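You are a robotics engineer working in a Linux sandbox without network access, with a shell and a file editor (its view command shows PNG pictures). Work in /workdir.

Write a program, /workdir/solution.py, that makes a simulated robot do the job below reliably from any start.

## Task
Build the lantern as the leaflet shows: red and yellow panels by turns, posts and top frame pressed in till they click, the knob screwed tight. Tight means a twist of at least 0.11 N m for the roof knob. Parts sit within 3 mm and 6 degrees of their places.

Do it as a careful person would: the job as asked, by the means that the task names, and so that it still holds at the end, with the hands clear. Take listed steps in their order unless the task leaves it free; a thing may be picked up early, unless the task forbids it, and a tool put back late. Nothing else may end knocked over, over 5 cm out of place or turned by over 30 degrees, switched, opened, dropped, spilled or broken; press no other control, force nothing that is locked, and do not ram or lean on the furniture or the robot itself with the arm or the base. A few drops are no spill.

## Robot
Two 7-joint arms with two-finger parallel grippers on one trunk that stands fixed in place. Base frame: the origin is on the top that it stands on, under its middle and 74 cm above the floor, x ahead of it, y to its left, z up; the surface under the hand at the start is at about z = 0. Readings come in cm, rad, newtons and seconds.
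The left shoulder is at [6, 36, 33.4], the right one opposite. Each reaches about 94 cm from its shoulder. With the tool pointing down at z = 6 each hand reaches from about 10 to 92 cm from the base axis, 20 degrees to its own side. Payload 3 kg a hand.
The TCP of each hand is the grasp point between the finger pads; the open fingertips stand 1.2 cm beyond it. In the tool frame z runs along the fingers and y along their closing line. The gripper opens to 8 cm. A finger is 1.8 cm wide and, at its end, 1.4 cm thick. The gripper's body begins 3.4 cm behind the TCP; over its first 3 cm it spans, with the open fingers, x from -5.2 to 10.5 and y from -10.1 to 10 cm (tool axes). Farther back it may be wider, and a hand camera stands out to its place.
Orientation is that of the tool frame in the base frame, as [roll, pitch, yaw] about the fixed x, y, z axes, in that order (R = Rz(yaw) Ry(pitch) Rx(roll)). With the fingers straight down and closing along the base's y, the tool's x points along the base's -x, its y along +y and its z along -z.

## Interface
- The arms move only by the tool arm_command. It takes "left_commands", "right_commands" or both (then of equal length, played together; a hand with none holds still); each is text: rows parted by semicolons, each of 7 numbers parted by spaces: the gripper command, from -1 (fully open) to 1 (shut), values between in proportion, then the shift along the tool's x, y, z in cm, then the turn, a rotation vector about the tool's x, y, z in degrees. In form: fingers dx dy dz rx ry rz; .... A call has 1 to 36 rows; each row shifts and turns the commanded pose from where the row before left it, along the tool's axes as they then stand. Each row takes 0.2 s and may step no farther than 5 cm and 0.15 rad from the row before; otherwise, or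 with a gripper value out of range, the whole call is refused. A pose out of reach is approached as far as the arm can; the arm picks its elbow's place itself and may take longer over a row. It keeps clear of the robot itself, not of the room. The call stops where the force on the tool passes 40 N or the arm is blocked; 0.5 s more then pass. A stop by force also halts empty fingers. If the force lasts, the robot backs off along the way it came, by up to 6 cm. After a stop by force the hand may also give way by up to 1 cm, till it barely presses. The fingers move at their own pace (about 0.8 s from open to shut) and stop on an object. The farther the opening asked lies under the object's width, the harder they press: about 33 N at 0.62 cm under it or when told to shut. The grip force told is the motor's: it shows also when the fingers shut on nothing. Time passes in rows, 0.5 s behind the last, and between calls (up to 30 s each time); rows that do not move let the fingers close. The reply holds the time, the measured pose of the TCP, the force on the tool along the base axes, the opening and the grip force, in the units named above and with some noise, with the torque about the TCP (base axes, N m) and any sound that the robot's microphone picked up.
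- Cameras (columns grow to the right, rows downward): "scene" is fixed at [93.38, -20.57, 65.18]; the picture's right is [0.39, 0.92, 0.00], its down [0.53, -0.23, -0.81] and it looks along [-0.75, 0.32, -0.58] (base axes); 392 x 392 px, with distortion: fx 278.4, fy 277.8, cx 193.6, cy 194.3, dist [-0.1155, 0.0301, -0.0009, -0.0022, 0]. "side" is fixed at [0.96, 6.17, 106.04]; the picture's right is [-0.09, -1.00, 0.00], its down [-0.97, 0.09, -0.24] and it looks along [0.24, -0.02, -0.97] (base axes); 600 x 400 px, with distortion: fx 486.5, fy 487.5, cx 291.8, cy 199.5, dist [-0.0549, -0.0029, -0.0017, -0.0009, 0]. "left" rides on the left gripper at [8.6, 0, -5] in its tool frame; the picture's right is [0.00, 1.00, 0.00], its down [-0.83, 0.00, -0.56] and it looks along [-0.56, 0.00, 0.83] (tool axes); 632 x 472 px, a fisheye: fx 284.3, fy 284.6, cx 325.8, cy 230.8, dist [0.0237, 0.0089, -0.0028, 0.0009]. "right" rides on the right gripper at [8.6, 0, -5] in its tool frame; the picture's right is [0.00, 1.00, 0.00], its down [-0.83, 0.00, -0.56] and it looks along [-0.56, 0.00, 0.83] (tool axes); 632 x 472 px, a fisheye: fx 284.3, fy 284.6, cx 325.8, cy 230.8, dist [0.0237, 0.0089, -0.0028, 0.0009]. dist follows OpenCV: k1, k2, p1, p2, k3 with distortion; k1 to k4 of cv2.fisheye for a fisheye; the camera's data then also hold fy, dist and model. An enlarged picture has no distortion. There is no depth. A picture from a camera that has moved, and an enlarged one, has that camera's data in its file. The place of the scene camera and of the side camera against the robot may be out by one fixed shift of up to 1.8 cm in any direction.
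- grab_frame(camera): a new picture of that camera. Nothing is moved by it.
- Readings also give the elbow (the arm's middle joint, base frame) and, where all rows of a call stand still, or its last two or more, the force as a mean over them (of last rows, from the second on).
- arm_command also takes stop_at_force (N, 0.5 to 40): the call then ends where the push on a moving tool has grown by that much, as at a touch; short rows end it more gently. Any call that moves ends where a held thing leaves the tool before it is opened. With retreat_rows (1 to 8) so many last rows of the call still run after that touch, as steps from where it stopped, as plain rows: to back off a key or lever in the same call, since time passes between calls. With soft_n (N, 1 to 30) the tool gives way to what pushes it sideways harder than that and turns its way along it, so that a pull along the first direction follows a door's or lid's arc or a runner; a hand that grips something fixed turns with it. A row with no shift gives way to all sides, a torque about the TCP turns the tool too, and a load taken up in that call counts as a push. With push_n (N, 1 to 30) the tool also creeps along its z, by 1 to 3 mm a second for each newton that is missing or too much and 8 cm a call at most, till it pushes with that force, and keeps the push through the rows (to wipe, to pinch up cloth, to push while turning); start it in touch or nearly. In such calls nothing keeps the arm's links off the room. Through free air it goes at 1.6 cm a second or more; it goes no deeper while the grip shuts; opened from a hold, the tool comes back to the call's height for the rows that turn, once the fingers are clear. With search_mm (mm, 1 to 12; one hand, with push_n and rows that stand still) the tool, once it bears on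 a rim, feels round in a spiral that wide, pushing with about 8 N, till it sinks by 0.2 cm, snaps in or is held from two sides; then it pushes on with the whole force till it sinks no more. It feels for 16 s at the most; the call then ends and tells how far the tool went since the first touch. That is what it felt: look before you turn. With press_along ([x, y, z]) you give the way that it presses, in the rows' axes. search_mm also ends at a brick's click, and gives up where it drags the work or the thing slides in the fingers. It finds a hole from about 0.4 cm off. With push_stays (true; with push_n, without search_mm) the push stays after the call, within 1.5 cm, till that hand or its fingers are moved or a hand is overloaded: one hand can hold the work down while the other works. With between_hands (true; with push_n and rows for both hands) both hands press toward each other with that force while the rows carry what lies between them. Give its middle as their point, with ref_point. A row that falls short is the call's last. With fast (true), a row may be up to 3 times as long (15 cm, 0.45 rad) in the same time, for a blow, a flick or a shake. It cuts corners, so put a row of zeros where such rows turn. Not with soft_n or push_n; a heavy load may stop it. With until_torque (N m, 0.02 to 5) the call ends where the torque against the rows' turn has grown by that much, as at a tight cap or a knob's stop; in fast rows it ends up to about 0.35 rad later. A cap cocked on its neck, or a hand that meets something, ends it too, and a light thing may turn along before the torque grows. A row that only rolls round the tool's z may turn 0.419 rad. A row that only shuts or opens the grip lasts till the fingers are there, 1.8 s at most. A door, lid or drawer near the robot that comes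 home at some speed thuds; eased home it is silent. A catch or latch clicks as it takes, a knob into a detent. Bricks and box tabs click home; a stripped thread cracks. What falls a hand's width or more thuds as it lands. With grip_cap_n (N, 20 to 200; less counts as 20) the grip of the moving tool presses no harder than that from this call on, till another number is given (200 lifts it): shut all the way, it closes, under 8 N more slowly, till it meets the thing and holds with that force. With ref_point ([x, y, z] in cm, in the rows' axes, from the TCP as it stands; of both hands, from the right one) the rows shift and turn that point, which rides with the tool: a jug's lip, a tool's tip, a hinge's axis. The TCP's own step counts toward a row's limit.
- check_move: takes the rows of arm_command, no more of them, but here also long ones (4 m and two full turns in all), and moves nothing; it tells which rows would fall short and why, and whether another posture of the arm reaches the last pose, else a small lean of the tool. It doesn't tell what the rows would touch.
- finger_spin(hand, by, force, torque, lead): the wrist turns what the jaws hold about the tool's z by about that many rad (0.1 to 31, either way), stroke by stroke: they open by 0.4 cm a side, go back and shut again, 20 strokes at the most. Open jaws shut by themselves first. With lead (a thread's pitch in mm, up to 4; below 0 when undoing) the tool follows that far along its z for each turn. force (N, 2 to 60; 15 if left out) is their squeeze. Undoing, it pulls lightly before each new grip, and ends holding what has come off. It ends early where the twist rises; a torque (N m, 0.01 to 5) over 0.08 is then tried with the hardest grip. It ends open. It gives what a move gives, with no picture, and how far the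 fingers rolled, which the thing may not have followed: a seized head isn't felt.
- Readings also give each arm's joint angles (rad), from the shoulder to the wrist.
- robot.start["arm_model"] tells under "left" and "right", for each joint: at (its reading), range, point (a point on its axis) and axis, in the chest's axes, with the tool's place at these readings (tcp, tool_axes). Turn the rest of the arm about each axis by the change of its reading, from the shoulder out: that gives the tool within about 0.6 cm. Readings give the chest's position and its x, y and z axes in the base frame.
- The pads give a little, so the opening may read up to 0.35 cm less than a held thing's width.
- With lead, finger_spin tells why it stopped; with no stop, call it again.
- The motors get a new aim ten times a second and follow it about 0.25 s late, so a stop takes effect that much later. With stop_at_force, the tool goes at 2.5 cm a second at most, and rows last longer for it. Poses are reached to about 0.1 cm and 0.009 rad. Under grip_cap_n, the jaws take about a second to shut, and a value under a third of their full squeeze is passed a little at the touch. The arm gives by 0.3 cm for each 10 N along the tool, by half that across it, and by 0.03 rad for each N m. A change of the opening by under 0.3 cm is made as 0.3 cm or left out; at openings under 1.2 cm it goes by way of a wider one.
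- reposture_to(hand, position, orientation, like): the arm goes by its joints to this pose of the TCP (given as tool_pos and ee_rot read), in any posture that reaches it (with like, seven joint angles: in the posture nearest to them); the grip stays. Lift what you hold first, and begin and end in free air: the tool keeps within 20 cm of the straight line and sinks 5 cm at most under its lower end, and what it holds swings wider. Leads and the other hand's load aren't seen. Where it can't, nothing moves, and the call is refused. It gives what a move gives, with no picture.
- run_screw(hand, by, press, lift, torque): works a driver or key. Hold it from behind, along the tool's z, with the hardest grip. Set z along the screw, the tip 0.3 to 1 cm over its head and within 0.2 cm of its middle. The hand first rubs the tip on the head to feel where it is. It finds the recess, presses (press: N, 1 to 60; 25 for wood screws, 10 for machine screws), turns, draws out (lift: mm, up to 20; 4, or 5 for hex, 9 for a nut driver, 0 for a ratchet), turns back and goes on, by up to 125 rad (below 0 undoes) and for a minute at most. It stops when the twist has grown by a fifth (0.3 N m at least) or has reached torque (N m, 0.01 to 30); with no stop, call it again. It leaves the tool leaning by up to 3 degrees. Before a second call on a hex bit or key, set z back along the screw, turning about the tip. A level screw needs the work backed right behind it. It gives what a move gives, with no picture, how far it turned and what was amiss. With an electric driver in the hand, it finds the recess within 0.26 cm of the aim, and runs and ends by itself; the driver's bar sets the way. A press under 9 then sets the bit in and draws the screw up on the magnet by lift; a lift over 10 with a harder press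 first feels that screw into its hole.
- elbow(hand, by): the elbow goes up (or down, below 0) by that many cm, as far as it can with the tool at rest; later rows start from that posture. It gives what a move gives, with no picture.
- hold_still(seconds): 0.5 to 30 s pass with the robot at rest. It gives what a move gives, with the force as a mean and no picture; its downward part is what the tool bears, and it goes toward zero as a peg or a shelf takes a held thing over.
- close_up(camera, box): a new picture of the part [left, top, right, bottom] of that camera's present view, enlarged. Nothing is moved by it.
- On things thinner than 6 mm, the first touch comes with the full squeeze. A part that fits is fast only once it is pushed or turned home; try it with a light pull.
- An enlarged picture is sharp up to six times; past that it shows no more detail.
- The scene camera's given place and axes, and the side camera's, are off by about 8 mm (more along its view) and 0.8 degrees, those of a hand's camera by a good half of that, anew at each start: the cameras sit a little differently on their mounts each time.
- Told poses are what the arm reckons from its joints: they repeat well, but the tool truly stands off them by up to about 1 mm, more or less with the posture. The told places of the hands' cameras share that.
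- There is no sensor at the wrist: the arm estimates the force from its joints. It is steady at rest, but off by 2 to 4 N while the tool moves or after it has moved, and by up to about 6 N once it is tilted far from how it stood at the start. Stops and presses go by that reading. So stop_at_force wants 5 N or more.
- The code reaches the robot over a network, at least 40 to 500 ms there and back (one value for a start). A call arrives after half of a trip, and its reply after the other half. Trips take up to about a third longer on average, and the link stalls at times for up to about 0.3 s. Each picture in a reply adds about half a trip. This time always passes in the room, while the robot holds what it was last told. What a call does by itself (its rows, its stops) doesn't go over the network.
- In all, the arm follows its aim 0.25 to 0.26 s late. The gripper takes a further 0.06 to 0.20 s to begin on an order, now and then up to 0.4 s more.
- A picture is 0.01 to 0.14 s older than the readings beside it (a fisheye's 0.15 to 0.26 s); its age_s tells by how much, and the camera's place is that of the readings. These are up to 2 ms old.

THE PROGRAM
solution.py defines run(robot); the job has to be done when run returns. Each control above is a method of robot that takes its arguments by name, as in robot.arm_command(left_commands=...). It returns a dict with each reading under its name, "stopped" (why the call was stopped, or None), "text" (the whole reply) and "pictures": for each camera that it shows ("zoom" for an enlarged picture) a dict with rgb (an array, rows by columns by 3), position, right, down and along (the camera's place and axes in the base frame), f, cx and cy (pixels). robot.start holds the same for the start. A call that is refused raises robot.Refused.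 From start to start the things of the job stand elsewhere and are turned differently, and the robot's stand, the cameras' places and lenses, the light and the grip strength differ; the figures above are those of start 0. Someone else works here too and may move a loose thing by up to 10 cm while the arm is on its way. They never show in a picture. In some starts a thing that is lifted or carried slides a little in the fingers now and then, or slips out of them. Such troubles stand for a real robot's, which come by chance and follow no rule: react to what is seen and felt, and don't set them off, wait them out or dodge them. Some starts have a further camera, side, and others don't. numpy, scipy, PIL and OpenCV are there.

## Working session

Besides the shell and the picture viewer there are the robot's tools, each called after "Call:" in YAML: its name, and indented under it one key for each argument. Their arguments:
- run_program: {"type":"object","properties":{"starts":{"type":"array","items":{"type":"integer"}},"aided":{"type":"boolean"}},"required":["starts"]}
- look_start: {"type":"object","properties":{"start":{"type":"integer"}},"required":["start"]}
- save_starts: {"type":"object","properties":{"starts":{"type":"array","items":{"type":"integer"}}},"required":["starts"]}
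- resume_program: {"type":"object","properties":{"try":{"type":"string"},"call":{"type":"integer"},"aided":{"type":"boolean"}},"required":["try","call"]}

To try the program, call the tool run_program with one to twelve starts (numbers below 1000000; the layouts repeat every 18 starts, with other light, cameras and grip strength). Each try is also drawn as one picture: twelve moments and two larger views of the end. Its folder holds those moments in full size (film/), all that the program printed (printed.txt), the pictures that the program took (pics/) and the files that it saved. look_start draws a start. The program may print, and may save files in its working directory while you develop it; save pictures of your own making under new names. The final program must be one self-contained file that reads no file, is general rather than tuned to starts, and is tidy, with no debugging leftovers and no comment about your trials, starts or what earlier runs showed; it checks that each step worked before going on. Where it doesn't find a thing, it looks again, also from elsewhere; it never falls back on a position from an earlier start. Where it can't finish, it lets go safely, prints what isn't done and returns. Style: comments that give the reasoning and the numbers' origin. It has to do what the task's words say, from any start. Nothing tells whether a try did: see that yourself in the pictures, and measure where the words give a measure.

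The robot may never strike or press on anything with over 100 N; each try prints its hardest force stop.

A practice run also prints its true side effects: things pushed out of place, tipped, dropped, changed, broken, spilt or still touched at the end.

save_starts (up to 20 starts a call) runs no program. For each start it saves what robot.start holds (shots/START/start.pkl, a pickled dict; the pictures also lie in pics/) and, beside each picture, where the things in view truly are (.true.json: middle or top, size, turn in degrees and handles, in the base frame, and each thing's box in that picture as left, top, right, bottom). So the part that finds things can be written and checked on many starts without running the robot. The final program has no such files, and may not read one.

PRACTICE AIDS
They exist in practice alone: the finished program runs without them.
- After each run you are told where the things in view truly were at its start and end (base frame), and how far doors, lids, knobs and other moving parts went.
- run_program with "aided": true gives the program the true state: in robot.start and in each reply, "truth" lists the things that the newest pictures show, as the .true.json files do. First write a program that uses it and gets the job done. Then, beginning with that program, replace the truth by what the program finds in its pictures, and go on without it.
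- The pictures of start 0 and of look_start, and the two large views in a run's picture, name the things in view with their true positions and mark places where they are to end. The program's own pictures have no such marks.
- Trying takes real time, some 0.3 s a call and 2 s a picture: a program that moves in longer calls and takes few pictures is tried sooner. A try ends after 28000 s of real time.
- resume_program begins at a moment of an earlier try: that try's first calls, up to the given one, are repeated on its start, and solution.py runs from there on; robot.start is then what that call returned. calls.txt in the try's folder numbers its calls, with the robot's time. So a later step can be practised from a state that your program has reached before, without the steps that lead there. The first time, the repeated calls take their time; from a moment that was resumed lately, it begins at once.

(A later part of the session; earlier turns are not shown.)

```bash
cd /workdir && sed -n 1,420p src/7_job.py
```

```text
# ------------------------------------------------------------------------------------------------
# Looking
# ------------------------------------------------------------------------------------------------

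CONFIRMED = 0.45    # share of edges; in the right pose, light and shade leave 0.65 to 0.95 of them
CERTAIN = 0.78      # more than a wrong pose can gather from neighbouring edges

# How far a part may be off in the fingers (tool axes; cm, rad) if it has stayed put, and if it has slid.
STAYED = np.r_[0.12, 0.06, 0.1, np.radians([0.4, 1.2, 1.5])]
SLID = np.r_[0.5, 0.06, 0.7, np.radians([0.4, 6, 4])]
# Tool poses (x, y, z, yaw) from which the left camera overlooks the table; the right one's are
# their mirror images. The first three are always taken; the others serve a wider search.
OUTLOOKS = [(38, 34, 36, -15), (38, 29, 36, -90), (34, 24, 36, -175),
            (52, 44, 32, -170), (29, 54, 34, -10), (32, 10, 30, -180), (52, 14, 36, -150)]


class Eyes:
    """Finds and measures things with the hand cameras, and keeps the table up to date."""

    def __init__(self, arms, table, planner):
        self.arms, self.table, self.planner = arms, table, planner

    def robot_parts(self, arm):
        """What of the robot may stand in this arm's pictures, besides its own fingers."""
        return np.vstack([PEDESTALS, MAST] + [other.spheres for other in self.arms if other is not arm])

    def glance(self, arm, load=NO_BALLS):
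        view = arm.glance(np.vstack([self.robot_parts(arm), load]))
        if arm.table is not None:
            view.colours = colour_maps(view, arm.table)
        return view

    def zoom(self, arm, spheres, margin=0.5):
        corners = spheres[:, None, :3] + (spheres[:, None, 3:] + margin) * np.vstack([np.eye(3), -np.eye(3)])
        view = arm.zoom(corners.reshape(-1, 3), self.robot_parts(arm))
        view.colours = colour_maps(view, arm.table)
        return view

    def measure(self, kind, pose, views, sigma, without, load=NO_BALLS, frame=None):
        """Fits a pose, leaving out the edges that the load and all things but one hide."""
        spheres = np.vstack([self.table.spheres(without), load])
        spheres = spheres[length(spheres[:, :3] - pose[:3, 3]) < 35] * [1, 1, 1, 0.85]
        found, fit = fit_pose(kind, pose, views, sigma, spheres, frame)
        overlay(kind, pose, found, fit, views, sigma, spheres, "" if frame is None else "framed")  #DEV
        return found, fit

    def outlook(self, arm, x, y, z, yaw):
        self.planner.go(arm, shift(x, y * arm.side, z) @ downward(yaw * arm.side))
        arm.rest()
        return self.glance(arm)

    def survey(self):
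        """Finds everything, and calibrates the cameras on the way."""
        for arm in self.arms:
            arm.follow([raised(arm.pose, max(0, 37 - arm.pose[2, 3]))])
        views = {}
        for arm in self.arms:
            views[arm] = [self.outlook(arm, *place) for place in OUTLOOKS[:3]]
            arm.table = table_chroma(views[arm])
            for view in views[arm]:
                view.colours = colour_maps(view, arm.table)
        every = [view for arm in self.arms for view in views[arm]]
        self.find_large_things(every)
        for arm in reversed(self.arms):
            self.calibrate(arm)
            for view in views[arm]:
                view.remount(arm.mount)
        base = self.table.lantern.pose
        self.find_large_things(every)
        self.table.lantern.pose, self.table.lantern.known = base, True
        for tray in self.table.of(TRAY):
            tray.pose = self.fit_tray(tray, tray.pose, every)
        self.table.read_racks(every)
        for kind in (HOLDER, KNOB, CANDLE):
            # Each is sought anew from close by before it is taken.
            pose, _ = self.table.find(kind, every, rests=kind.rests[:2 if kind is KNOB else 1])
            note("found", kind.name, describe(pose), _)  #DEV
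            self.table.things.append(Thing(kind, pose))

    def find_large_things(self, views):
        """The trays lie to either side and the leaflet at the back, all squarely to the robot."""
        self.table.things, square, base = [], (-10, 0, 10), Lantern()
        for kind, area, yaws in ((TRAY, [(15, 55), (0, 55)], square), (TRAY, [(15, 55), (-55, 0)], square),
                                 (LEAFLET, [(50, 90), (-30, 30)], square), (ROOF, Table.AREA, None),
                                 (base, Table.AREA, None), (FRAME, Table.AREA, None)):
            pose, score = self.table.find(kind, views, area, kind.rests[:1], yaws)
            note("found", kind.name, describe(pose), score)  #DEV
            if score < SEEN / 2:
                raise Setback(f"the {kind.name} wasn't found")
            self.table.things.append(Thing(kind, pose, known=kind in (TRAY, LEAFLET)))
        self.table.lantern = self.table.of(base)[0]

    def fit_tray(self, tray, start, views):
        pose, fit = self.measure(TRAY, start, views, spread(0.5, 0.01, 0.01, 2), tray)
        return pose if fit.share > CONFIRMED else tray.pose

    def sight_tray(self, tray):
        """A tray slides easily, so it is measured again when a part isn't in its place in the rack."""
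        arm = next(arm for arm in self.arms if arm.side * tray.middle[1] > 0)
        views = [self.outlook(arm, *place) for place in OUTLOOKS[:3]]
        yaws = [heading(tray.pose[:3, 0]) + yaw for yaw in range(-30, 31, 10)]
        start, _ = self.table.find(TRAY, views, around(tray.middle), yaws=yaws, without=[tray])
        self.table.move_tray(tray, self.fit_tray(tray, start, views))

    def calibrate(self, arm):
        """Finds how the camera truly sits on the hand, from the base seen from four sides.

        The base's height is known. A mount error moves the base's apparent place round with the
        hand's yaw, and the far picture tells an error of angle from one of place."""
        base, views, apparent = self.table.lantern, [], []
        for yaw, height, aside in ((-180, 20, (2, 0)), (-90, 14, (0, 0)), (-90, 34, (0, 22)), (0, 17, (-3, 0))):
            x, y = base.pose[:2, 3]
            self.planner.go(arm, shift(x + aside[0], y + aside[1] * arm.side, height) @ downward(yaw * arm.side))
            arm.rest()
            view = self.zoom(arm, base.spheres, 1.5)
            pose, _ = self.table.search(BASE, [view], base).refine(base.pose[None], spread(0.8, 0.5, 0, 3))
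            pose, fit = self.measure(BASE, pose, [view], spread(0.4, 0.8, 0.5, 2), base)
            if fit.share < CONFIRMED:
                raise Setback("the base isn't where it was seen")
            views.append(view)
            apparent.append(pose)

        def placing(values, view):
            return (inverse(view.told @ nudged(np.eye(4), values[:6]))
                    @ nudged(base.pose, [*values[6:8], 0, 0, 0, values[8]]))

        def misses(values):
            holes = circle(6, 2.25, 6)
            return np.concatenate([values / doubt] + [
                (view.pixels(apply(placing(values, view), holes)) - view.project(apply(pose, holes))).ravel()
                for view, pose in zip(views, apparent)])

        doubt = np.r_[spread(0.6, 0.6, 0.5, 0.5), 2, 2, 0.1]
        rough = least_squares(misses, np.zeros(9)).x
        fit = fit_edges(BASE, views, lambda step, view: placing(rough + step, view),
                        np.r_[spread(0.1, 0.1, 0.25, 0.25), 0.1, 0.1, 0.01])
        values = rough + fit.step
        note("mount", arm.name, values, fit.share, fit.doubt)  #DEV
        if fit.share < 0.65:
            raise Setback("the base moved while the camera was calibrated")
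        arm.mount = values[:6]
        base.pose = nudged(base.pose, [*values[6:8], 0, 0, 0, values[8]])

    def inspect(self, thing):
        """Measures a thing from two sides, or more if need be, and notes whether it is there.
        Returns the whole pictures."""
        wholes, zooms = [], []
        for _ in range(4):
            arm = self.planner.go_and_see(thing, wholes)
            arm.rest()
            if self.table.racked(thing) and not wholes and self.sight_loose(arm, thing):
                break
            wholes.append(self.glance(arm))
            if self.table.seek(thing, wholes, around(thing.middle)):
                search = CloseSearch(thing, wholes, self.table)
                candidates = search.candidates()
                thing.found_at(candidates[0][0])
                zooms.append(self.zoom(arm, thing.spheres, 2.0))
                enough = CERTAIN if len(zooms) == 2 else 0.65
                if len(zooms) > 1 and self.identify(thing, zooms, search, candidates) > enough:
                    break
            elif len(wholes) > 1:       # from one side alone, it may be hidden or edge-on
                break
        return wholes

    def identify(self, thing, zooms, search, candidates):
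        """Finds how the thing lies. Colours leave some of that open, so the likely poses are tried
        on the edges in turn. Returns the share of them that the pictures confirm."""
        kind, fits = thing.kind, []

        def merit(entry):
            # A part seldom comes to stand on its head.
            pose, fit = entry
            return fit.count * fit.share * (1 if pose[2, 2] > -0.5 else 0.85)

        for start, sigma in candidates:
            middle = shift(*Thing(kind, start).middle)
            fits += [self.measure(kind, start @ twin, zooms, sigma, thing, frame=middle)
                     for twin in (STANDING, *kind.twins)]
            pose, fit = max(fits, key=merit)
            if fit.share > CERTAIN:
                break
        thing.found_at(pose)
        # A panel that is placed wrongly can still have one side and one end right.
        enough = 0.65 if isinstance(kind, Panel) else CONFIRMED
        thing.known = fit.share > enough and search.scores(pose[None])[0] > SEEN
        note("identify", kind.name, describe(pose), fit.share, search.scores(pose[None])[0], "#%d" % _N[0])  #DEV
        return fit.share

    def locate(self, thing):
        """Looks where the thing should be, then over the whole table from more and more places.
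        Returns whether it was found."""
        places = [(arm, place) for place in OUTLOOKS for arm in self.arms]
        places.sort(key=lambda entry: entry[0].side * thing.middle[1] < 0)
        if thing.perch is not None and self.sight_perched(thing):
            return True
        views = self.inspect(thing)
        if isinstance(thing.kind, Panel) and not thing.known:
            self.sight_among(thing)
        while places and not thing.known:
            views += [self.outlook(arm, *place) for arm, place in places[:3]]
            del places[:3]
            if self.table.seek(thing, views, Table.AREA):
                views += self.inspect(thing)
        return thing.known

    def sight_among(self, thing):
        """Looks into the lantern from four sides for a fallen panel, and notes whether it is there."""
        kind, lantern, wholes, zooms = thing.kind, self.table.lantern, [], []
        for _ in range(4):
            arm = self.planner.go_and_see(lantern, wholes)
            arm.rest()
            wholes.append(self.glance(arm))
            zooms.append(self.zoom(arm, lantern.spheres, 3.0))
        candidates = RimSearch(thing, wholes, self.table).candidates()
        note("rim", [(describe(pose), round(score, 2)) for pose, score in candidates])  #DEV
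        fits = [self.measure(kind, start @ twin, zooms, spread(0.3, 0.3, 3, 3), thing,
                             frame=shift(*Thing(kind, start).middle))
                for start, score in candidates if score > 0.2 for twin in (STANDING, *kind.twins)]
        for pose, fit in sorted(fits, key=lambda entry: -entry[1].share * entry[1].count):
            note("among", kind.name, describe(pose), fit.share, fit.count)  #DEV
            if fit.share > 0.65 and fit.count > 40 and not self.table.has_panel_at(pose, thing):
                thing.pose, thing.known = pose, True
                return

    def sight_perched(self, thing):
        """Whether a part that fell over its seat has stayed there, in it or askew on it."""
        kind, seated, fallen, wholes, zooms = thing.kind, thing.perch, thing.pose, [], []
        thing.pose = seated
        for _ in range(2):
            arm = self.planner.go_and_see(thing, wholes)
            arm.rest()
            wholes.append(self.glance(arm))
            zooms.append(self.zoom(arm, thing.spheres, 2.0 if kind.small else 5.0))
        search = self.table.search(kind, wholes, thing, self.table.lantern)
        starts = [seated, raised(seated, kind.fitting.depth)]
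        starts += [search.refine(starts[1][None], spread(2, 1, 10, 15), 10)[0] for _ in range(3)]
        shown = Upper(kind, kind.fitting.depth * kind.small)
        pose, fit = max((self.measure(shown, start, zooms, spread(0.3, 0.3, 3, 3), thing) for start in starts),
                        key=lambda entry: entry[1].share * entry[1].count)
        note("perched", kind.name, describe(pose), fit.share, fit.count)  #DEV
        thing.known, thing.perch = fit.share > 0.65 and fit.count > 30, None
        thing.pose = pose if thing.known else fallen
        return thing.known

    def sight_loose(self, arm, thing):
        """Takes the thing's pose as this arm's own camera has it; returns whether it is there."""
        kind = thing.kind
        view = self.zoom(arm, thing.spheres, 1.0)
        if self.table.racked(thing):
            # It can lean a little in its stand, a panel only sideways.
            sigma = np.r_[0.35, 0.35, 0.05, np.radians([1.5, 0.3 if kind.period else 1.5, 1.5])]
            pose, fit = self.measure(Upper(kind, 1.7), thing.pose, [view], sigma, thing)
        else:
            pose, fit = self.measure(kind, thing.pose, [view], spread(0.25, 0.05, 0.5, 2), thing)
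        thing.known = fit.share > CONFIRMED
        if thing.known:
            thing.pose = pose
        return thing.known

    def sight_hold(self, arm, thing, hold, doubtful):
        """The held part's pose in the tool frame. The jaws centre it, but it may have slid along
        them. From the hand's own camera a slide can look like a tilt, so when in doubt the other
        hand's camera looks too."""
        kind, tool = thing.kind, arm.pose
        held = Thing(kind, tool @ hold)
        views = [self.zoom(arm, held.spheres)]
        pose, fit = self.measure(kind, held.pose, views, STAYED, thing, frame=tool)
        if doubtful or fit.share < CERTAIN or abs(fit.step[4]) > STAYED[4]:
            views = [self.zoom(arm, held.spheres, 2.0)] + self.sight_from_beside(arm, held)
            fits = [self.measure(kind, held.pose, views, STAYED, thing, frame=tool)]
            fits += [self.measure(kind, raised(held.pose, -drop), views, SLID, thing, frame=tool) for drop in (0, 1.5)]
            slid = max(fits[1:], key=lambda entry: entry[1].share)
            pose, _ = slid if slid[1].share > max(fits[0][1].share + 0.05, CONFIRMED) else fits[0]
        return inverse(tool) @ pose

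    def sight_from_beside(self, holder, thing):
        """The other hand's picture of a held thing, in a list; that is empty if it can't get one."""
        try:
            arm = self.planner.go_and_see(thing, holder=holder)
            arm.rest()
            views = [self.zoom(arm, thing.spheres, 2.5)]
        except Setback:
            views = []
        self.planner.use(holder)
        return views

    def sight_lantern(self, arm, held=None, load=NO_BALLS):
        """Measures the lantern afresh, since it stands loose and each push may shift it. Returns
        whether it is about where it was. If not, its colours tell roughly where it stands, but
        with posts and panels in the way only its edges tell how it is turned."""
        lantern = self.table.lantern
        before, shown = lantern.pose, lantern.kind.spheres[lantern.kind.spheres[:, 2] > lantern.kind.shown[0][1][2, 3]]

        def fitted(start, view, sigma):
            lantern.pose = start        # as it hides some of its own edges
            return self.measure(lantern.kind, start, [view], sigma, held, load)

        fits = [fitted(before, self.zoom(arm, moved_balls(before, shown)), spread(0.2, 0.08, 0.2, 1.5))]
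        if fits[0][1].share < 0.6:
            found, _ = self.table.find(lantern.kind, [self.glance(arm, load)], around(lantern.middle),
                                       without=[lantern, held])
            note("lantern?", describe(found), _)  #DEV
            start = shift(*(found - before)[:2, 3]) @ before
            view = self.zoom(arm, moved_balls(start, shown), 1.5)
            fits += [fitted(start @ turn("z", yaw), view, spread(0.5, 0.08, 0.2, 8)) for yaw in (0, -20, 20)]
        pose, fit = max(fits, key=lambda entry: entry[1].share * (entry[1].count > 25))
        lantern.pose, lantern.known = before, fit.share > CONFIRMED and fit.count > 25
        if lantern.known:
            lantern.found_at(pose)
        return lantern.known and length((pose - before)[:3, 3]) < 0.7

    def locate_lantern(self):
        """Looks for the lantern from up to five sides; returns whether it was found."""
        lantern, wholes = self.table.lantern, []
        for _ in range(5):
            arm = self.planner.go_and_see(lantern, wholes)
            arm.rest()
            if self.sight_lantern(arm):
                break
            wholes.append(self.glance(arm))
        return lantern.known

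    def sight_slot(self, arm, held, stand, load):
        """A slot leaves 0.05 cm to each side, less than an arm is off from one posture to another.
        So it is measured from where the arm is now, unless its neighbours hide it."""
        view = self.zoom(arm, moved_balls(stand, SLOT.spheres))
        pose, fit = self.measure(SLOT, stand, [view], spread(0.15, 0.02, 0.1, 0.7), held, load)
        return pose if fit.share > 0.65 and fit.count > 15 else stand

    def sight_seated(self, arm, thing):
        """Whether a part that has been let go in its seat is there."""
        kind, sunk = thing.kind, thing.kind.fitting.depth * (thing.pose[2, 3] < BASE.top)
        sigma = np.r_[0.1, 0.05, 0.1, np.radians([3, 0.3, 0.5])] if kind.period else spread(0.12, 0.25, 1, 1)
        pose, fit = self.measure(Upper(kind, sunk), thing.pose, [self.zoom(arm, thing.spheres)], sigma, thing)
        return fit.share > CONFIRMED and length(pose[:3, 3] - thing.pose[:3, 3]) < 0.6

    def sight_flank(self, arm):
        """Measures the finished lantern from the side, and returns the picture. The round roof
        hasn't told how the lantern is turned, so all turns are tried if the last known doesn't fit."""
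        lantern, fits = self.table.lantern, []
        arm.rest()
        posts = [moved_balls(pose, POST.spheres) for kind, pose in lantern.pieces if kind is POST]
        view = self.zoom(arm, np.vstack(posts), 1.5)
        before = lantern.pose
        for yaw in sorted(range(-24, 31, 6), key=abs):
            lantern.pose = before @ turn("z", yaw)
            fits.append(self.measure(Flank(lantern.kind.parts), lantern.pose, [view], spread(0.3, 0.08, 0.2, 3), None))
            if fits[-1][1].share > 0.55:
                break
        pose, fit = max(fits, key=lambda entry: entry[1].share)
        lantern.known = fit.share > CONFIRMED
        lantern.pose = pose if lantern.known else before
        if not lantern.known:
            raise Setback("the lantern can't be made out")
        return view

    def sight_leans(self):
        """How far each panel leans inward, by the number of its slot. A picture that is taken for
        one panel may show the next one well enough too."""
        lantern, leans, views = self.table.lantern, {}, []
        for wanted in (k for k in list(range(6)) * 3 if k not in leans):
            views.append(self.sight_flank(self.planner.go_and_see_lean(SLOTS[wanted], views)))
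            for k, panel in enumerate(lantern.pose @ np.array(SLOTS)):
                slant = angle_between(-panel[:3, 1], (views[-1].eye - panel[:3, 3]) * [1, 1, 0])
                if k not in leans and 30 < slant < 62:
                    lean = lean_shown(views[-1], panel, self.planner.around(SLOTS[k]) * [1, 1, 1, 0.85])
                    if lean is not None:
                        leans[k] = lean
        return leans


# ------------------------------------------------------------------------------------------------
# Handling
# ------------------------------------------------------------------------------------------------

# The knob sinks 0.61 cm on a thread of 1 mm pitch. It is twisted to twice the 0.11 N m asked for,
# as the wrist's torque is known only to about 0.1 N m.
THREAD_DEPTH, THREAD_TURN, TWIST = 0.61, 2200, 0.22
STROKE = 224        # degrees; the wrist can roll that far, and it fills one call
PUSH, GIVE = 20, 4  # N; so pressed down, the lantern rocks only from 9 N across the knob


class Builder:
    def __init__(self, robot):
        self.link, self.table = Link(robot), Table()
        self.arms = [Arm(self.link, "left"), Arm(self.link, "right")]
        self.planner = Planner(self.arms, self.table)
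        self.eyes = Eyes(self.arms, self.table, self.planner)
        self.held = None        # the way of the part that is in a hand

    def pick(self, thing, way):
        """Takes the thing up. Its pose stays that of the place it came from."""
        arm, kind = way.arm, thing.kind
        arm.fingers = -1.0
        before = thing.pose
        self.planner.go(arm, self.planner.lookout(thing, way))
        arm.rest()
        if not self.eyes.sight_loose(arm, thing):
            if self.table.racked(thing):
                self.eyes.sight_tray(min(self.table.of(TRAY), key=lambda tray: length(tray.middle - thing.middle)))
            raise Setback(f"the {kind.name} isn't where it was")
        tool = thing.pose @ inverse(before) @ way.tool
        if self.table.racked(thing) and not thing.set_down and not thing.failed:
            self.table.remember_stand(thing)
        approach, outs = [backed(tool, LOOK_DISTANCE), tool], self.planner.ways_out(arm, tool, CRUISE, (thing, way))
        if not any(arm.reaches(approach + out) for out in outs) and not self.planner.delivers(thing, way, approach):
            raise Setback(f"in this posture the arm couldn't lift the {kind.name} out")
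        arm.fingers = 1 - way.opening / 4
        arm.follow([backed(tool, LOOK_DISTANCE), backed(tool, 4.5)], stop_at_force=12)
        if not arm.settle(backed(tool, 4.5), 0.08):
            arm.follow([tool], stop_at_force=12)
        if length(arm.pose[:3, 3] - tool[:3, 3]) > 0.35:
            raise Setback(f"the hand met something on its way to the {kind.name}")
        arm.settle(tool, 0.08)
        if isinstance(kind, Panel) and abs(thing.pose[2, 1]) > 0.9:
            arm.follow([raised(tool, -0.5)], stop_at_force=6)       # lying flat, it needs all the hold there is
        off = (inverse(arm.pose) @ tool)[:3, 3] * [1, 0, 1]
        arm.set_width(0)
```

```bash
cd /workdir && sed -n 420,824p src/7_job.py
```

```text
        arm.set_width(0)
        note("gripped", kind.name, arm.width, off)  #DEV
        if kind is KNOB and way.seat is None and 1.0 < arm.width < 4.0:
            way = way._replace(width=arm.width)     # however it has been caught, that will do to bring it into the open
        if not max(0.12, way.width - 0.45) < arm.width < way.width + 0.5:
            arm.set_width(way.opening)
            thing.fell_at(thing.middle)
            raise Setback(f"the {kind.name} wasn't caught")
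        thing.pose = tool @ way.hold
        self.held = way._replace(hold=shift(*off) @ way.hold)

    def check_hold(self, thing):
        """Raises a setback if the part has slipped out. It is then sought under the hand."""
        way, kind = self.held, thing.kind
        if way.arm.width < 0.5 * way.width:
            self.held, way.arm.fingers = None, -1.0
            thing.fell_at(Thing(kind, way.arm.pose @ way.hold).middle)
            if way.seat is not None and length((thing.middle - way.goal[:3, 3])[:2]) < (4 if kind.small else 9):
                thing.perch = way.goal
            raise Setback(f"the {kind.name} slipped out")

    def carry(self, thing, goal):
        arm = self.held.arm
        try:
            step = step_between(arm.pose, goal)
            short = [raised(arm.pose, step[2]), goal]
            if length(step[:2]) < 5 and length(step[3:]) < 0.15 and arm.reaches(short):
                arm.follow(short)
            else:
                self.planner.travel(arm, goal, (thing, self.held))
            arm.rest()
        finally:
            self.check_hold(thing)

    def aim(self, thing, doubtful=False):
        """Hovers by the goal, and measures both the part in the fingers and the lantern."""
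        arm, kind, lantern = self.held.arm, thing.kind, self.table.lantern
        for attempt in range(3):
            way = self.held
            hover = raised(way.goal, kind.fitting.hover) @ inverse(way.hold)
            if way.seat is not None and kind in (FRAME, ROOF):
                # These hide the lantern under them, so it is sighted past their side.
                hover = self.planner.aside(arm, raised(hover, 2), (15 + 2 * attempt) * hover[:3, 1], thing)
            elif way.seat is not None:
                # A panel's dark foot shows against the table, but not against the slot and the posts.
                outward = 4 * (way.width < 0.5) * unit((way.goal - lantern.pose)[:3, 3] * [1, 1, 0])
                hover = self.planner.overlooking(arm, shift(*outward) @ hover, RED.fitting.hover - kind.fitting.hover)
            self.carry(thing, hover)
            self.held = way = way._replace(hold=self.eyes.sight_hold(arm, thing, way.hold, doubtful))
            self.check_hold(thing)
            load = moved_balls(arm.pose @ way.hold, kind.spheres)
            if way.seat is None:
                if isinstance(kind, Panel) and self.table.is_stand(kind, way.goal):
                    self.held = way._replace(goal=self.eyes.sight_slot(arm, thing, way.goal, load))
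                return
            stayed = self.eyes.sight_lantern(arm, thing, load)
            self.held = way._replace(goal=lantern.pose @ way.seat)
            if stayed:
                return
        raise Setback("the lantern can't be made out")

    def lower(self, thing, offsets):
        """Lowers the part by feel and presses it home; returns whether it got there. Each time
        that it meets the rim instead, it is lifted and tried at the next offset."""
        way, fitting, clicks = self.held, thing.kind.fitting, self.link.clicks
        arm, aimed = way.arm, way.goal @ inverse(way.hold)
        depth = fitting.depth if way.seat is not None else 1.6 * self.table.is_stand(thing.kind, way.goal)

        def above():
            self.check_hold(thing)
            return arm.pose[2, 3] - aimed[2, 3]

        def home():
            if way.seat is None:
                return above() < (0.6 if depth else 1.0)
            return self.link.clicks > clicks if fitting.clicks else abs(above()) < min(0.3, 0.6 * fitting.depth)

        if length(arm.pose[:2, 3] - aimed[:2, 3]) > 1.5:
            arm.follow([raised(aimed, above())])
        if fitting.hover > depth + 3:
            arm.settle(raised(aimed, fitting.hover - 0.5), 0.05)
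        for offset in offsets:
            tool = shift(*way.goal[:3, :3] @ offset) @ aimed
            if not arm.follow([raised(tool, depth + 0.4)], stop_at_force=8):
                arm.settle(raised(tool, depth + 0.4))
                arm.follow([raised(tool, -0.8)], stop_at_force=8)
            note(" touch", above(), offset[:2], step_between(tool, arm.pose)[:2], arm.reading("contact_force"))  #DEV
            if not home() and -0.3 < above() < depth - 0.12:
                # It has found the chamfer, so a firm push can only bring it home.
                arm.follow([raised(arm.pose, -above() - 1.5)], stop_at_force=fitting.force)
                arm.rest()
                note(" pressed", above(), step_between(tool, arm.pose)[:2], arm.reading("contact_force"), self.link.clicks)  #DEV
            if home() or not 0.1 < above() < depth + 0.6:
                break
            arm.follow([raised(arm.pose, depth + 1.0 - above())])
        return home()

    def put(self, thing, seats):
        """Brings the held part to its goal and lets go. The offsets that it tries are steps of about
        the play that the parts have; a panel has the least of it across its faces."""
        kind = thing.kind
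        for misses, along in enumerate((0, 0, 0.15, -0.15)):
            self.aim(thing, doubtful=misses % 2 == 1)
            if not self.planner.still_fits(thing, self.held):
                self.held = self.planner.choose_again(thing, self.held, seats) or self.held
                self.aim(thing)
            if isinstance(kind, Panel):
                offsets = lattice([along], [0, 0.13, -0.13, 0.26, -0.26], [0])
            else:
                offsets = [np.zeros(3), *circle(0.13 + 0.05 * misses, 0, 4, 45 * misses)]
            # The goal has just been measured, so a first miss more likely comes from a slide.
            if self.lower(thing, offsets if misses else offsets[:1]):
                break
        else:
            raise Setback(f"the {kind.name} doesn't go in")
        way = self.held
        if way.seat is not None and kind is KNOB:
            way = self.screw(thing, way)
        thing.pose = way.goal
        self.let_go(way)
        if way.seat is None:
            thing.known = self.table.racked(thing)
            thing.set_down += 1
        else:
            if not kind.fitting.clicks and kind is not KNOB:
                self.verify(thing, way)
            self.table.things.remove(thing)
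            self.table.lantern.kind = Lantern((*self.table.lantern.kind.parts, (kind, way.seat)))

    def let_go(self, way):
        arm, self.held = way.arm, None
        if way.width < 0.5:
            # A panel tips over against its slot's wall from 1.6 degrees on. Jaws that open by only
            # 0.16 cm a side keep it under that till it has come to rest.
            arm.set_width(0.62)
            self.link.call("hold_still", seconds=1)
            arm.follow([raised(arm.pose, height) for height in np.arange(0.5, 3.1, 0.5)])
        else:
            arm.set_width(min(OPEN, way.width + 2 * FINGER_ROOM))
            arm.follow([raised(arm.pose, 3)], stop_at_force=12)
        arm.fingers = -1.0 if way.width > 2 else arm.fingers
        arm.follow([raised(arm.pose, LOOK_DISTANCE - 3)])

    def verify(self, thing, way):
        """Looks whether a part that doesn't click sits in its place; a panel shows only from the side."""
        arm, look = way.arm, way.arm.pose
        arm.fingers = -1.0
        for missed in range(3):
            if missed or isinstance(thing.kind, Panel):
                arm.follow([self.planner.aside(arm, look, (5 + 2 * missed) * look[:3, 1], thing)])
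            arm.rest()
            if self.eyes.sight_seated(arm, thing):
                return
        # It was felt to go home, so it counts as out only if it shows somewhere else.
        thing.known = False
        if self.eyes.locate(thing) and length(thing.middle - Thing(thing.kind, way.goal).middle) > 1.5:
            raise Setback(f"the {thing.kind.name} hasn't stayed in its place")

    def regrip(self, thing, way, sunk):
        """Lets go of the knob, rolls back, and takes it again right on its axis."""
        arm = way.arm
        arm.set_width(way.width + 0.8)
        arm.follow([raised(arm.pose, 1.5)])      # half of that only takes the push off
        arm.roll(arm.roll_room() - STROKE)
        thing.pose = shift(*thing.pose[:2, 3], way.goal[2, 3] - sunk)
        pose, fit = self.eyes.measure(KNOB, thing.pose, [self.eyes.zoom(arm, thing.spheres)],
                                      spread(0.15, 0.03, 0.05, 0.05), thing)
        if fit.share > 0.6:
            thing.pose = pose
        # The jaws creep down as they push; from this height their tips stay clear of the roof.
        tool = shift(*thing.pose[:3, 3] + 1.8 * UP) @ downward(heading(-arm.pose[:3, 0]))
        arm.follow([tool])
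        arm.settle(tool, 0.05)
        arm.set_width(0)
        note(" regrip", describe(arm.pose), arm.width, describe(pose), fit.share)  #DEV
        if abs(arm.width - way.width) > 0.3:
            raise Unfinished("the knob isn't between the fingers")

    def screw(self, thing, way):
        """Turns the knob down its thread, stroke by stroke; returns the way with its new seat.

        The lantern weighs only 4 N. It would turn along from 0.15 N m on, and rocking it by half a
        degree tips the panels in their slots. So the hand presses it down and gives way sideways.
        The torque reading is noisy and now and then ends a stroke for nothing, so the knob counts
        as home only when three more strokes meet the same twist at once, or six if that is early."""
        arm, turned, firm = way.arm, 0.0, 0
        arm.roll(0, pause=5, push_n=10, soft_n=GIVE, press_along=[float(v) for v in -arm.pose[2, :3]])
        note(" pushed", describe(arm.pose), describe(arm.pose @ way.hold), describe(way.goal), arm.reading("contact_force"))  #DEV
        thing.pose = way.goal
        for stroke in range(45):
            if not stroke or arm.roll_room() < 30:
                self.regrip(thing, way, THREAD_DEPTH * min(1.0, turned / THREAD_TURN))
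            # The hand overshoots a stop and springs back with a jolt, so it comes to the seat slowly.
            left = THREAD_TURN - 120 - turned
            degrees, pace = (min(left, STROKE), 7) if left > 10 else (64, 2)
            gained, stopped = arm.roll(min(degrees, arm.roll_room()), pace, 3,
                                       push_n=PUSH, soft_n=GIVE, until_torque=TWIST)
            note(" stroke", gained, turned, stopped, describe(arm.pose), arm.reading("wrist_torque"), arm.reading("contact_force"), arm.width)  #DEV
            turned += gained
            firm = firm + 1 if stopped and gained < 12 else int(stopped)
            if firm > (3 if turned > THREAD_TURN - 80 else 6):
                break
        else:
            raise Unfinished("the knob doesn't get tight")
        # A last pull, which needs no sensing: squeezing with 22 N, the jaws slip at about 0.29 N m.
        arm.roll(15, 2, 3, push_n=15, soft_n=GIVE, grip_cap_n=22)
        note(" pulled", describe(arm.pose), arm.reading("wrist_torque"), arm.reading("contact_force"), arm.width)  #DEV
        seat = raised(way.seat, -THREAD_DEPTH)
        return way._replace(seat=seat, goal=self.table.lantern.pose @ seat)

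    def put_back(self, thing):
        """Frees the hand by the way that is surest to be open: back to where the part came from."""
        self.held = self.held._replace(goal=thing.pose, seat=None)
        try:
            self.put(thing, [])
        except Setback:
            if self.held:
                thing.pose = self.set_down()

    def set_down(self):
        """Lets go of the held part where it first touches, straight below; returns its pose there."""
        way = self.held
        way.arm.follow([raised(way.arm.pose, -way.arm.pose[2, 3])], stop_at_force=6)
        pose = way.arm.pose @ way.hold
        self.let_go(way)
        return pose

    def move(self, thing, seats):
        """Moves the thing into one of the seats, or else to a place that allows a better grip.
        Returns False if there is no way to take it."""
        way, lantern = None, self.table.lantern
        try:
            if not lantern.known and not self.eyes.locate_lantern():
                raise Unfinished("the lantern can't be found")
            if not thing.known and not self.eyes.locate(thing):
                raise Unfinished(f"the {thing.kind.name} can't be found")
            way = self.planner.choose(thing, seats)
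            if way is None:
                thing.known = False
                return False
            self.pick(thing, way)
            self.put(thing, seats)
        except Setback as setback:
            print(f"Trying again: {setback}.")
            note("SETBACK", setback)  #DEV
            if self.held:
                self.put_back(thing)
            if way:
                thing.failed.append((way.arm, way.tool))
            thing.known = False
            if length((thing.middle - lantern.middle)[:2]) < 20:
                lantern.known = False       # whatever went wrong so near to it may have shifted it
        return True

    def drag(self, thing):
        """Draws a fallen part toward the open, with the shut fingertips on it. Returns False if
        there is no way to do that."""
        plan = thing.pose[2, 2] < 0.97 and self.planner.choose_drag(thing)
        if not plan:
            return False
        arm, tool, step = plan
        arm.fingers = -1.0
        self.planner.go(arm, backed(tool, LOOK_DISTANCE))
        arm.set_width(0)
        stopped = arm.follow([raised(tool, 2)], stop_at_force=6) or arm.follow([raised(tool, -1.5)], stop_at_force=5)
        note(" drag touch", describe(arm.pose), step_between(tool, arm.pose)[:3], arm.reading("contact_force"))  #DEV
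        start = arm.pose
        if stopped != "out of reach":
            arm.follow([shift(*step) @ start], push_n=5, stop_at_force=12,
                       press_along=[float(v) for v in -start[2, :3]])
        note(" dragged", describe(arm.pose), step_between(start, arm.pose)[:3], arm.reading("contact_force"))  #DEV
        thing.pose = shift(*(arm.pose - start)[:2, 3] / 2) @ thing.pose       # it may not have followed all the way
        arm.follow([raised(arm.pose, 2), backed(raised(arm.pose, 2), LOOK_DISTANCE - 2)])
        arm.fingers, thing.known = -1.0, False
        return True

    def make_room(self, thing):
        """For a part that no grip can move: drags it out or, every third time, clears away what is in its way."""
        occupant = self.planner.at_rack_end(thing)
        if occupant and self.move(occupant, []):
            return
        if thing.stuck % 3 and self.drag(thing):
            return
        for _ in range(2):      # what is in its way may be hemmed in too
            thing = self.planner.in_the_way(thing)
            note("in the way", thing and thing.kind.name, thing and describe(thing.pose))  #DEV
            if thing is None or self.move(thing, []) or self.drag(thing):
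                return

    def next_part(self, kind):
        """A fallen part comes first. If no grip can move it, it waits for the others, which may be
        what hems it in, unless it lies by the lantern. Taking the farthest of those in a rack
        first frees its far places for those that need a new grip."""
        def urgency(thing):
            waits = thing.stuck == 1 and length((thing.middle - self.table.lantern.middle)[:2]) > 13
            return not waits, not self.table.racked(thing) or thing.set_down > 0, thing.pose[0, 3]

        return max(self.table.of(kind), key=urgency)

    def install(self, kind, seats):
        """Puts one more part of this kind into one of the seats."""
        free = [seat for seat in seats if not self.table.lantern.kind.has(kind, seat)]
        for _ in range(20):
            thing = self.next_part(kind)
            note("=====", kind.name, describe(thing.pose), self.link.readings["clock"], "call", self.link.count); checkpoint(self); _LAST["on"] = kind in (FRAME, ROOF, KNOB)  #DEV
            if not self.move(thing, free):
                thing.stuck += 1
                try:
                    if self.next_part(kind) is thing:
                        self.make_room(thing)
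                except Setback as setback:
                    print(f"Trying again: {setback}.")
            if thing not in self.table.things:
                return
        raise Unfinished(f"the {kind.name} couldn't be put in")

    def nudge(self, slot, leans_in, firmness):
        """Sets a leaning panel upright with a fingertip; each step of firmness is about 0.05 cm.

        It stays up only if it is pushed a degree or two past upright, which levers its foot off the
        slot's wall. One that leans inward can't be pulled. But if it is bent in a little farther
        and let go suddenly, it springs over to the outside, and the next round takes it from there."""
        # A fingertip reaches about 0.07 cm, or 0.7 degrees, farther than the hand's boxes have it.
        arm, tool = self.planner.go_to_nudge(slot, 7.5 + 0.4 * firmness if leans_in else 0.2 + 0.5 * firmness)
        inward = (self.table.lantern.pose @ slot)[:3, 1]
        near, clear = (tool @ shift(0, 0, -gap / (tool[:3, 2] @ inward)) for gap in (1.2, 0.5))
        arm.follow([near], stop_at_force=10)
        arm.follow(np.linspace(near, tool, 6), stop_at_force=10)
        for _ in range(2):
            if (tool - arm.pose)[:3, 3] @ inward > 0.04:
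                arm.follow([tool], stop_at_force=10)
        note("  pushed", 0 + leans_in, firmness, (arm.pose - tool)[:3, 3] @ inward, step_between(tool, arm.pose), arm.reading("contact_force"))  #DEV
        if leans_in:
            arm.snatch(RUN_UP - 2)
        else:
            arm.follow(np.linspace(arm.pose, clear, 12)[1:])       # slowly, or it would swing back out
        arm.follow([tool @ shift(0, 0, -RUN_UP)])

    def straighten(self):
        """The panels stand loose in their slots, and the work on the knob jogs them. One that has
        tipped leans by 5 degrees, with its middle 0.43 cm out of place; the 0.3 cm that are allowed
        are reached at 3.3 degrees. Returns how many panels aren't known to be within that."""
        firmness, last, left = Counter(), {}, len(SLOTS)
        for rounds_left in reversed(range(14)):
            try:
                if not self.table.lantern.known and not self.eyes.locate_lantern():
                    break
                leans = self.eyes.sight_leans()
            except Setback as setback:
                print(f"Looking again: {setback}.")
                continue
            # An outward lean is easy to mend, so less of it is let pass.
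            leaning = {k: lean > 0 for k, lean in leans.items() if not -2.4 < lean < 2.8}
            note("LEANING", {k: float(v) for k, v in leans.items()})  #DEV
            left = len(SLOTS) - len(leans) + len(leaning)
            if not leaning or not rounds_left:
                break
            for k, leans_in in leaning.items():
                if k in last:
                    # Its last nudge was too weak if it leans as before, and too firm if the other way.
                    before = last.pop(k)
                    firmness[k, before] += 1 if before == leans_in else -1
                try:
                    self.nudge(SLOTS[k], leans_in, min(firmness[k, leans_in], 5))
                    last[k] = leans_in
                except Setback as setback:
                    print(f"Trying again: {setback}.")
        return left

    def survey(self):
        for _ in range(4):
            try:
                return self.eyes.survey()
            except Setback as setback:
                print(f"Looking again: {setback}.")
                note("SETBACK", setback)  #DEV
        raise Unfinished("the parts can't be made out")

    def missing(self):
        """The names of the parts that aren't in yet."""
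        built = self.table.lantern.kind if self.table.lantern else Lantern()
        return [kind.name for kind, seats in STEPS for seat in seats if not built.has(kind, seat)]

    def finish(self):
        """Sets down whatever is still held, and takes both hands away."""
        if self.held:
            self.set_down()
        try:
            self.planner.use(None)
        except Setback as setback:
            print(f"The hands stay where they are: {setback}.")


def run(robot):
    builder = Builder(robot)
    try:
        builder.survey()
        for kind, seats in STEPS:
            for _ in seats:
                builder.install(kind, seats)
        left = builder.straighten()
        print(f"The lantern is built, but {left} of its panels may lean." if left else "The lantern is built.")
    except (Unfinished, robot.Refused) as reason:
        print(f"Stopped: {reason}. Not put in: {', '.join(builder.missing())}.")
    builder.finish()
```

```bash
cd /workdir && cat dev/build.py; cat src/0_dev.txt; ls /tmp/*.py; cat /tmp/t2.py
```

```text
import glob,sys,pickle,re
# build.py [final | resume RUN CALL | extra.py]
a=sys.argv[1:]; dev=a[:1]!=['final']
parts=[open(f).read() for f in sorted(glob.glob('/workdir/src/*.py'))]
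if dev: parts.insert(1,open('/workdir/src/0_dev.txt').read())
s='\n'.join(p.strip('\n')+'\n\n' for p in parts).rstrip('\n')+'\n'
if not dev: s=''.join(l for l in s.splitlines(True) if '#DEV' not in l)
if a[:1]==['resume']:
    d=glob.glob('/workdir/runs/'+a[1]+'*')[0]; cp=pickle.load(open(f'{d}/cp{int(a[2]):04d}.pkl','rb'))
    pic=pickle.load(open('/workdir/shots/0/start.pkl','rb'))
    s+='''
_CP = %r
def _restore(robot):
    K = {k.name: k for k in (TRAY, LEAFLET, BASE, HOLDER, CANDLE, POST, RED, YELLOW, FRAME, ROOF, KNOB)}
    start = dict(_CP["readings"]); start.update(robot.start); start["pictures"] = {h: robot.grab_frame(camera=h)["pictures"][h] for h in ("left", "right")}
    class R:
        def __getattr__(s, n): return start if n == "start" else getattr(robot, n)
    b = Builder(R()); t = b.table; b.link.count = _CP["count"] + 2; b.link.pictures = 2
    K["lantern"] = Lantern(tuple((K[n], np.array(p)) for n, p in _CP["parts"]))
    for n, p, known, sd in _CP["things"]:
        t.things.append(Thing(K[n], np.array(p), known)); t.things[-1].set_down = sd
    t.lantern = t.of(K["lantern"])[0]; t.stands = {K[n]: list(np.array(v)) for n, v in _CP["stands"].items()}; t.stands[YELLOW] = t.stands[RED]
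    b.planner.busy = set()
    for arm, (m, c, f, busy) in zip(b.arms, _CP["arms"]):
        arm.mount, arm.table, arm.fingers = np.array(m), np.array(c), f
        if busy: b.planner.busy.add(arm)
    return b
def run(robot):
    b = _restore(robot); left = %d
    try:
        for kind, seats in STEPS:
            for _ in range(b.missing().count(kind.name)):
                if left: b.install(kind, seats); left -= 1
    except Unfinished as r: print("Stopped", r)
    b.finish()
'''%(cp,int(a[3]) if len(a)>3 and a[3].isdigit() else 99)
if a and a[-1].endswith('.py'): s+=open(a[-1]).read()
open('/workdir/solution.py','w').write(s); compile(s,'solution.py','exec'); print(len(s.splitlines()),'lines')

import pickle as _pickle, time as _time
_LOG = open("log.txt", "w"); _T0 = _time.time(); _N = [0]; _FITS = []
np.set_printoptions(precision=3, suppress=True, linewidth=200)
def note(*a):
    print("%4.0f" % (_time.time() - _T0), *[round(float(v), 3) if isinstance(v, (float, np.floating)) else v for v in a], file=_LOG, flush=True)
def describe(p):
    t = angle_between(p[:3, 2], UP)
    if t > 80 and p[2, 2] < 0.1 and abs(np.linalg.det(p[:3, :3])) > 0:
        return "(%.2f %.2f %.2f t%.1f h%.0f y%.0f)" % (*p[:3, 3], 180 - t, heading(-p[:3, 2]), heading(np.cross(p[:3, 1], UP)))
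    return "(%.2f %.2f %.2f T%.1f y%.1f)" % (*p[:3, 3], t, heading(p[:3, 0]))
def overlay(kind, prior, pose, fit, views, sigma, spheres, tag=""):
    _N[0] += 1
    note("  fit#%d" % _N[0], kind.name, tag, describe(pose), "step", fit.step[:3].round(2), np.degrees(fit.step[3:6]).round(1), "share %.2f n%d" % (fit.share, fit.count), "dbt", fit.doubt[:3].round(2))
    ims = []
    for v in views:
        im = v.picture["rgb"].copy()
        e = kind.outline(apply(inverse(pose), v.eye[None])[0]); P = apply(pose, e.points)
        for p, h in zip(v.project(P), hidden(v.eye, P, np.vstack([spheres, v.blockers]))):
            if abs(p).max() < 3000: cv2.circle(im, tuple(int(a) for a in p * 16), 14, (255, 0, 255) if h else (0, 255, 0), -1, cv2.LINE_AA, 4)
        ims.append(im)
    cv2.imwrite("fit%03d.jpg" % _N[0], np.hstack(ims)[..., ::-1], [cv2.IMWRITE_JPEG_QUALITY, 85])
    _FITS.append(dict(n=_N[0], kind=kind.name, tag=tag, prior=prior, pose=pose, sigma=sigma, spheres=spheres.astype(np.float32),
                      parts=[(k.name, s) for k, s in getattr(kind, "parts", [])],
                      views=[dict(number=v.number, pose=v.pose, told=v.told, blockers=v.blockers.astype(np.float32), truth=v.truth, tool=v.tool, meta={k: x for k, x in v.picture.items() if k != "rgb"}) for v in views]))
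    _pickle.dump(_FITS[-1], open("fit%03d.pkl" % _N[0], "wb"))
    t = views[-1].truth
    if t and tag == "" and kind.name == "lantern": note("      lean", [(o["name"][:4], o["tilt"]) for o in t if "panel" in o["name"] and length(np.array(o["centre"][:2]) - pose[:2, 3]) < 7], [(o["centre"], o["yaw"]) for o in t if "base" in o["name"]])
    if t and kind.name != "lantern":
        m = apply(pose, np.array([[0, 0, {"post": 6.05, "candle": 3.5, "candle holder": 1.4, "base": 1.2, "roof": 2.3, "knob": 1.9, "top frame": 3.4}.get(kind.name, 5.5)]]))[0]
        b = min(t, key=lambda o: length(np.array(o["centre"]) - m))
        note("      truth", b["name"], "err", (m - b["centre"]).round(2), "tilt", b["tilt"], "yaw", b["yaw"])
def checkpoint(b):
    t = b.table
    _pickle.dump(dict(things=[(x.kind.name, x.pose.tolist(), bool(x.known), x.set_down) for x in t.things], parts=[(k.name, p.tolist()) for k, p in t.lantern.kind.parts],
                      stands={k.name: np.array(v).tolist() for k, v in t.stands.items()}, arms=[(a.mount.tolist(), a.table.tolist(), a.fingers, a in b.planner.busy) for a in b.arms],
                      readings={k: np.array(v).tolist() for k, v in b.link.readings.items() if k.startswith(("left_", "right_", "clock"))}, count=b.link.count), open("cp%04d.pkl" % b.link.count, "wb"))

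_LAST = {}
def watch(control, arguments, reply):
    t = reply.get("truth") or []
    if not t or control in ("check_move",): return
    for o in t:
        if "base" in o["name"]: _LAST["base"] = o
    if "base" not in _LAST: return
    c, n = np.array(_LAST["base"]["centre"][:2]), ""
    for o in t:
        d = np.array(o["centre"][:2]) - c
        if "panel" in o["name"] and "tray" not in o["name"] and length(d) < 6.2 and o["centre"][2] < 6.9:
            k = int(round((heading(np.r_[d, 0]) - _LAST["base"]["yaw"] - 30) / 60)) % 6; n += str(k)
            _LAST[k] = "%+d" % (o["tilt"] * (1 if length(d) > 5.2 else -1)) if o["tilt"] else " 0"
    state = " ".join(_LAST.get(k, " ?") for k in range(6))
    h = "left" if "left_commands" in arguments else "right" if "right_commands" in arguments else _LAST.get("h", "left"); _LAST["h"] = h
    if state != _LAST.get("state") or _LAST.get("on") and control not in ("grab_frame", "close_up"):
        note("      @" + ("*" if state != _LAST.get("state") else ""), control[:4], "%.1f" % reply["clock"] if "clock" in reply else "", reply.get(h + "_tool_pos"), "F", reply.get(h + "_contact_force"), "w", reply.get(h + "_gripper_width"),
             "P[%s] seen %s B%s y%d t%d" % (state, "".join(sorted(n)), _LAST["base"]["centre"][:2], _LAST["base"]["yaw"], _LAST["base"]["tilt"]))
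    _LAST["state"] = state

def true_lean(view, panel):
    for o in view.truth or []:
        d = np.array(o["centre"][:2]) - panel[:2, 3]
        if "panel" in o["name"] and "tray" not in o["name"] and length(d) < 1.5: return "%+d" % (o["tilt"] * np.sign(d @ panel[:2, 1]))
/tmp/a.py
/tmp/an.py
/tmp/an2.py
/tmp/b.py
/tmp/b1.py
/tmp/b2.py
/tmp/b3.py
/tmp/b4.py
/tmp/bulge.py
/tmp/c.py
/tmp/d1.py
/tmp/d2.py
/tmp/d3.py
/tmp/e.py
/tmp/e1.py
/tmp/e2.py
/tmp/e3.py
/tmp/e4.py
/tmp/e5.py
/tmp/f1.py
/tmp/final_try.py
/tmp/h1.py
/tmp/h2.py
/tmp/h3.py
/tmp/k.py
/tmp/l1.py
/tmp/lf.py
/tmp/m.py
/tmp/p1.py
/tmp/probe.py
/tmp/probe2.py
/tmp/rim.py
/tmp/rim2.py
/tmp/rim3.py
/tmp/st.py
/tmp/t.py
/tmp/t2.py
/tmp/tray.py
/tmp/v.py
__name__='x'
exec(open('/tmp/tray.py').read())
import time
b=restore('057_start208',388); t=b.table
W=wholes('057_start208')
out=[]
for p in W[6:]:
    m=json.load(open(p[:-4]+'.json'))
    if 'left' in p and abs(m['position'][2]-41)<0.6: out.append(p)
print(out)
views=[whole(b,p) for p in out[:3]]; it=iter(views)
b.eyes.outlook=lambda *a: next(it)
tray=t.of(TRAY)[0]; print(describe(tray.pose)); t0=time.time()
b.eyes.sight_tray(tray); print(describe(tray.pose),time.time()-t0,[describe(x.pose) for x in t.of(RED)+t.of(YELLOW)],[describe(x) for x in t.stands[RED]])
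# leaning panels
for run,call,pose in (('057_start198',908,shift(35.63,40.31,0.26)@turn('y',-19)@turn('z',90)),('057_start208',503,shift(36.89,40.31,0.31)@turn('y',-34)@turn('z',87))):
    b=restore(run,call); t=b.table; th=max(t.of(RED),key=lambda x:x.pose[0,3]); th.pose=pose; th.known=True
    print([describe(x.pose) for x in t.of(RED)+t.of(YELLOW)])
    ps=sorted(b.planner.picks(th),key=lambda e:e[0]); print(len(ps))
    for c,w in ps[:6]: print(round(c,1),w.arm.name,describe(w.tool),w.width,inverse(w.hold)[:3,3].round(2))
    for a in b.arms: a.reaches=lambda path:True
    b.planner.use=lambda arm:None
    b.planner.choose(th,[s for k,ss in STEPS if k is RED for s in ss if not t.lantern.kind.has(RED,s)])
    print('drag',b.planner.choose_drag(th) is not None, 'in the way',b.planner.in_the_way(th))
```

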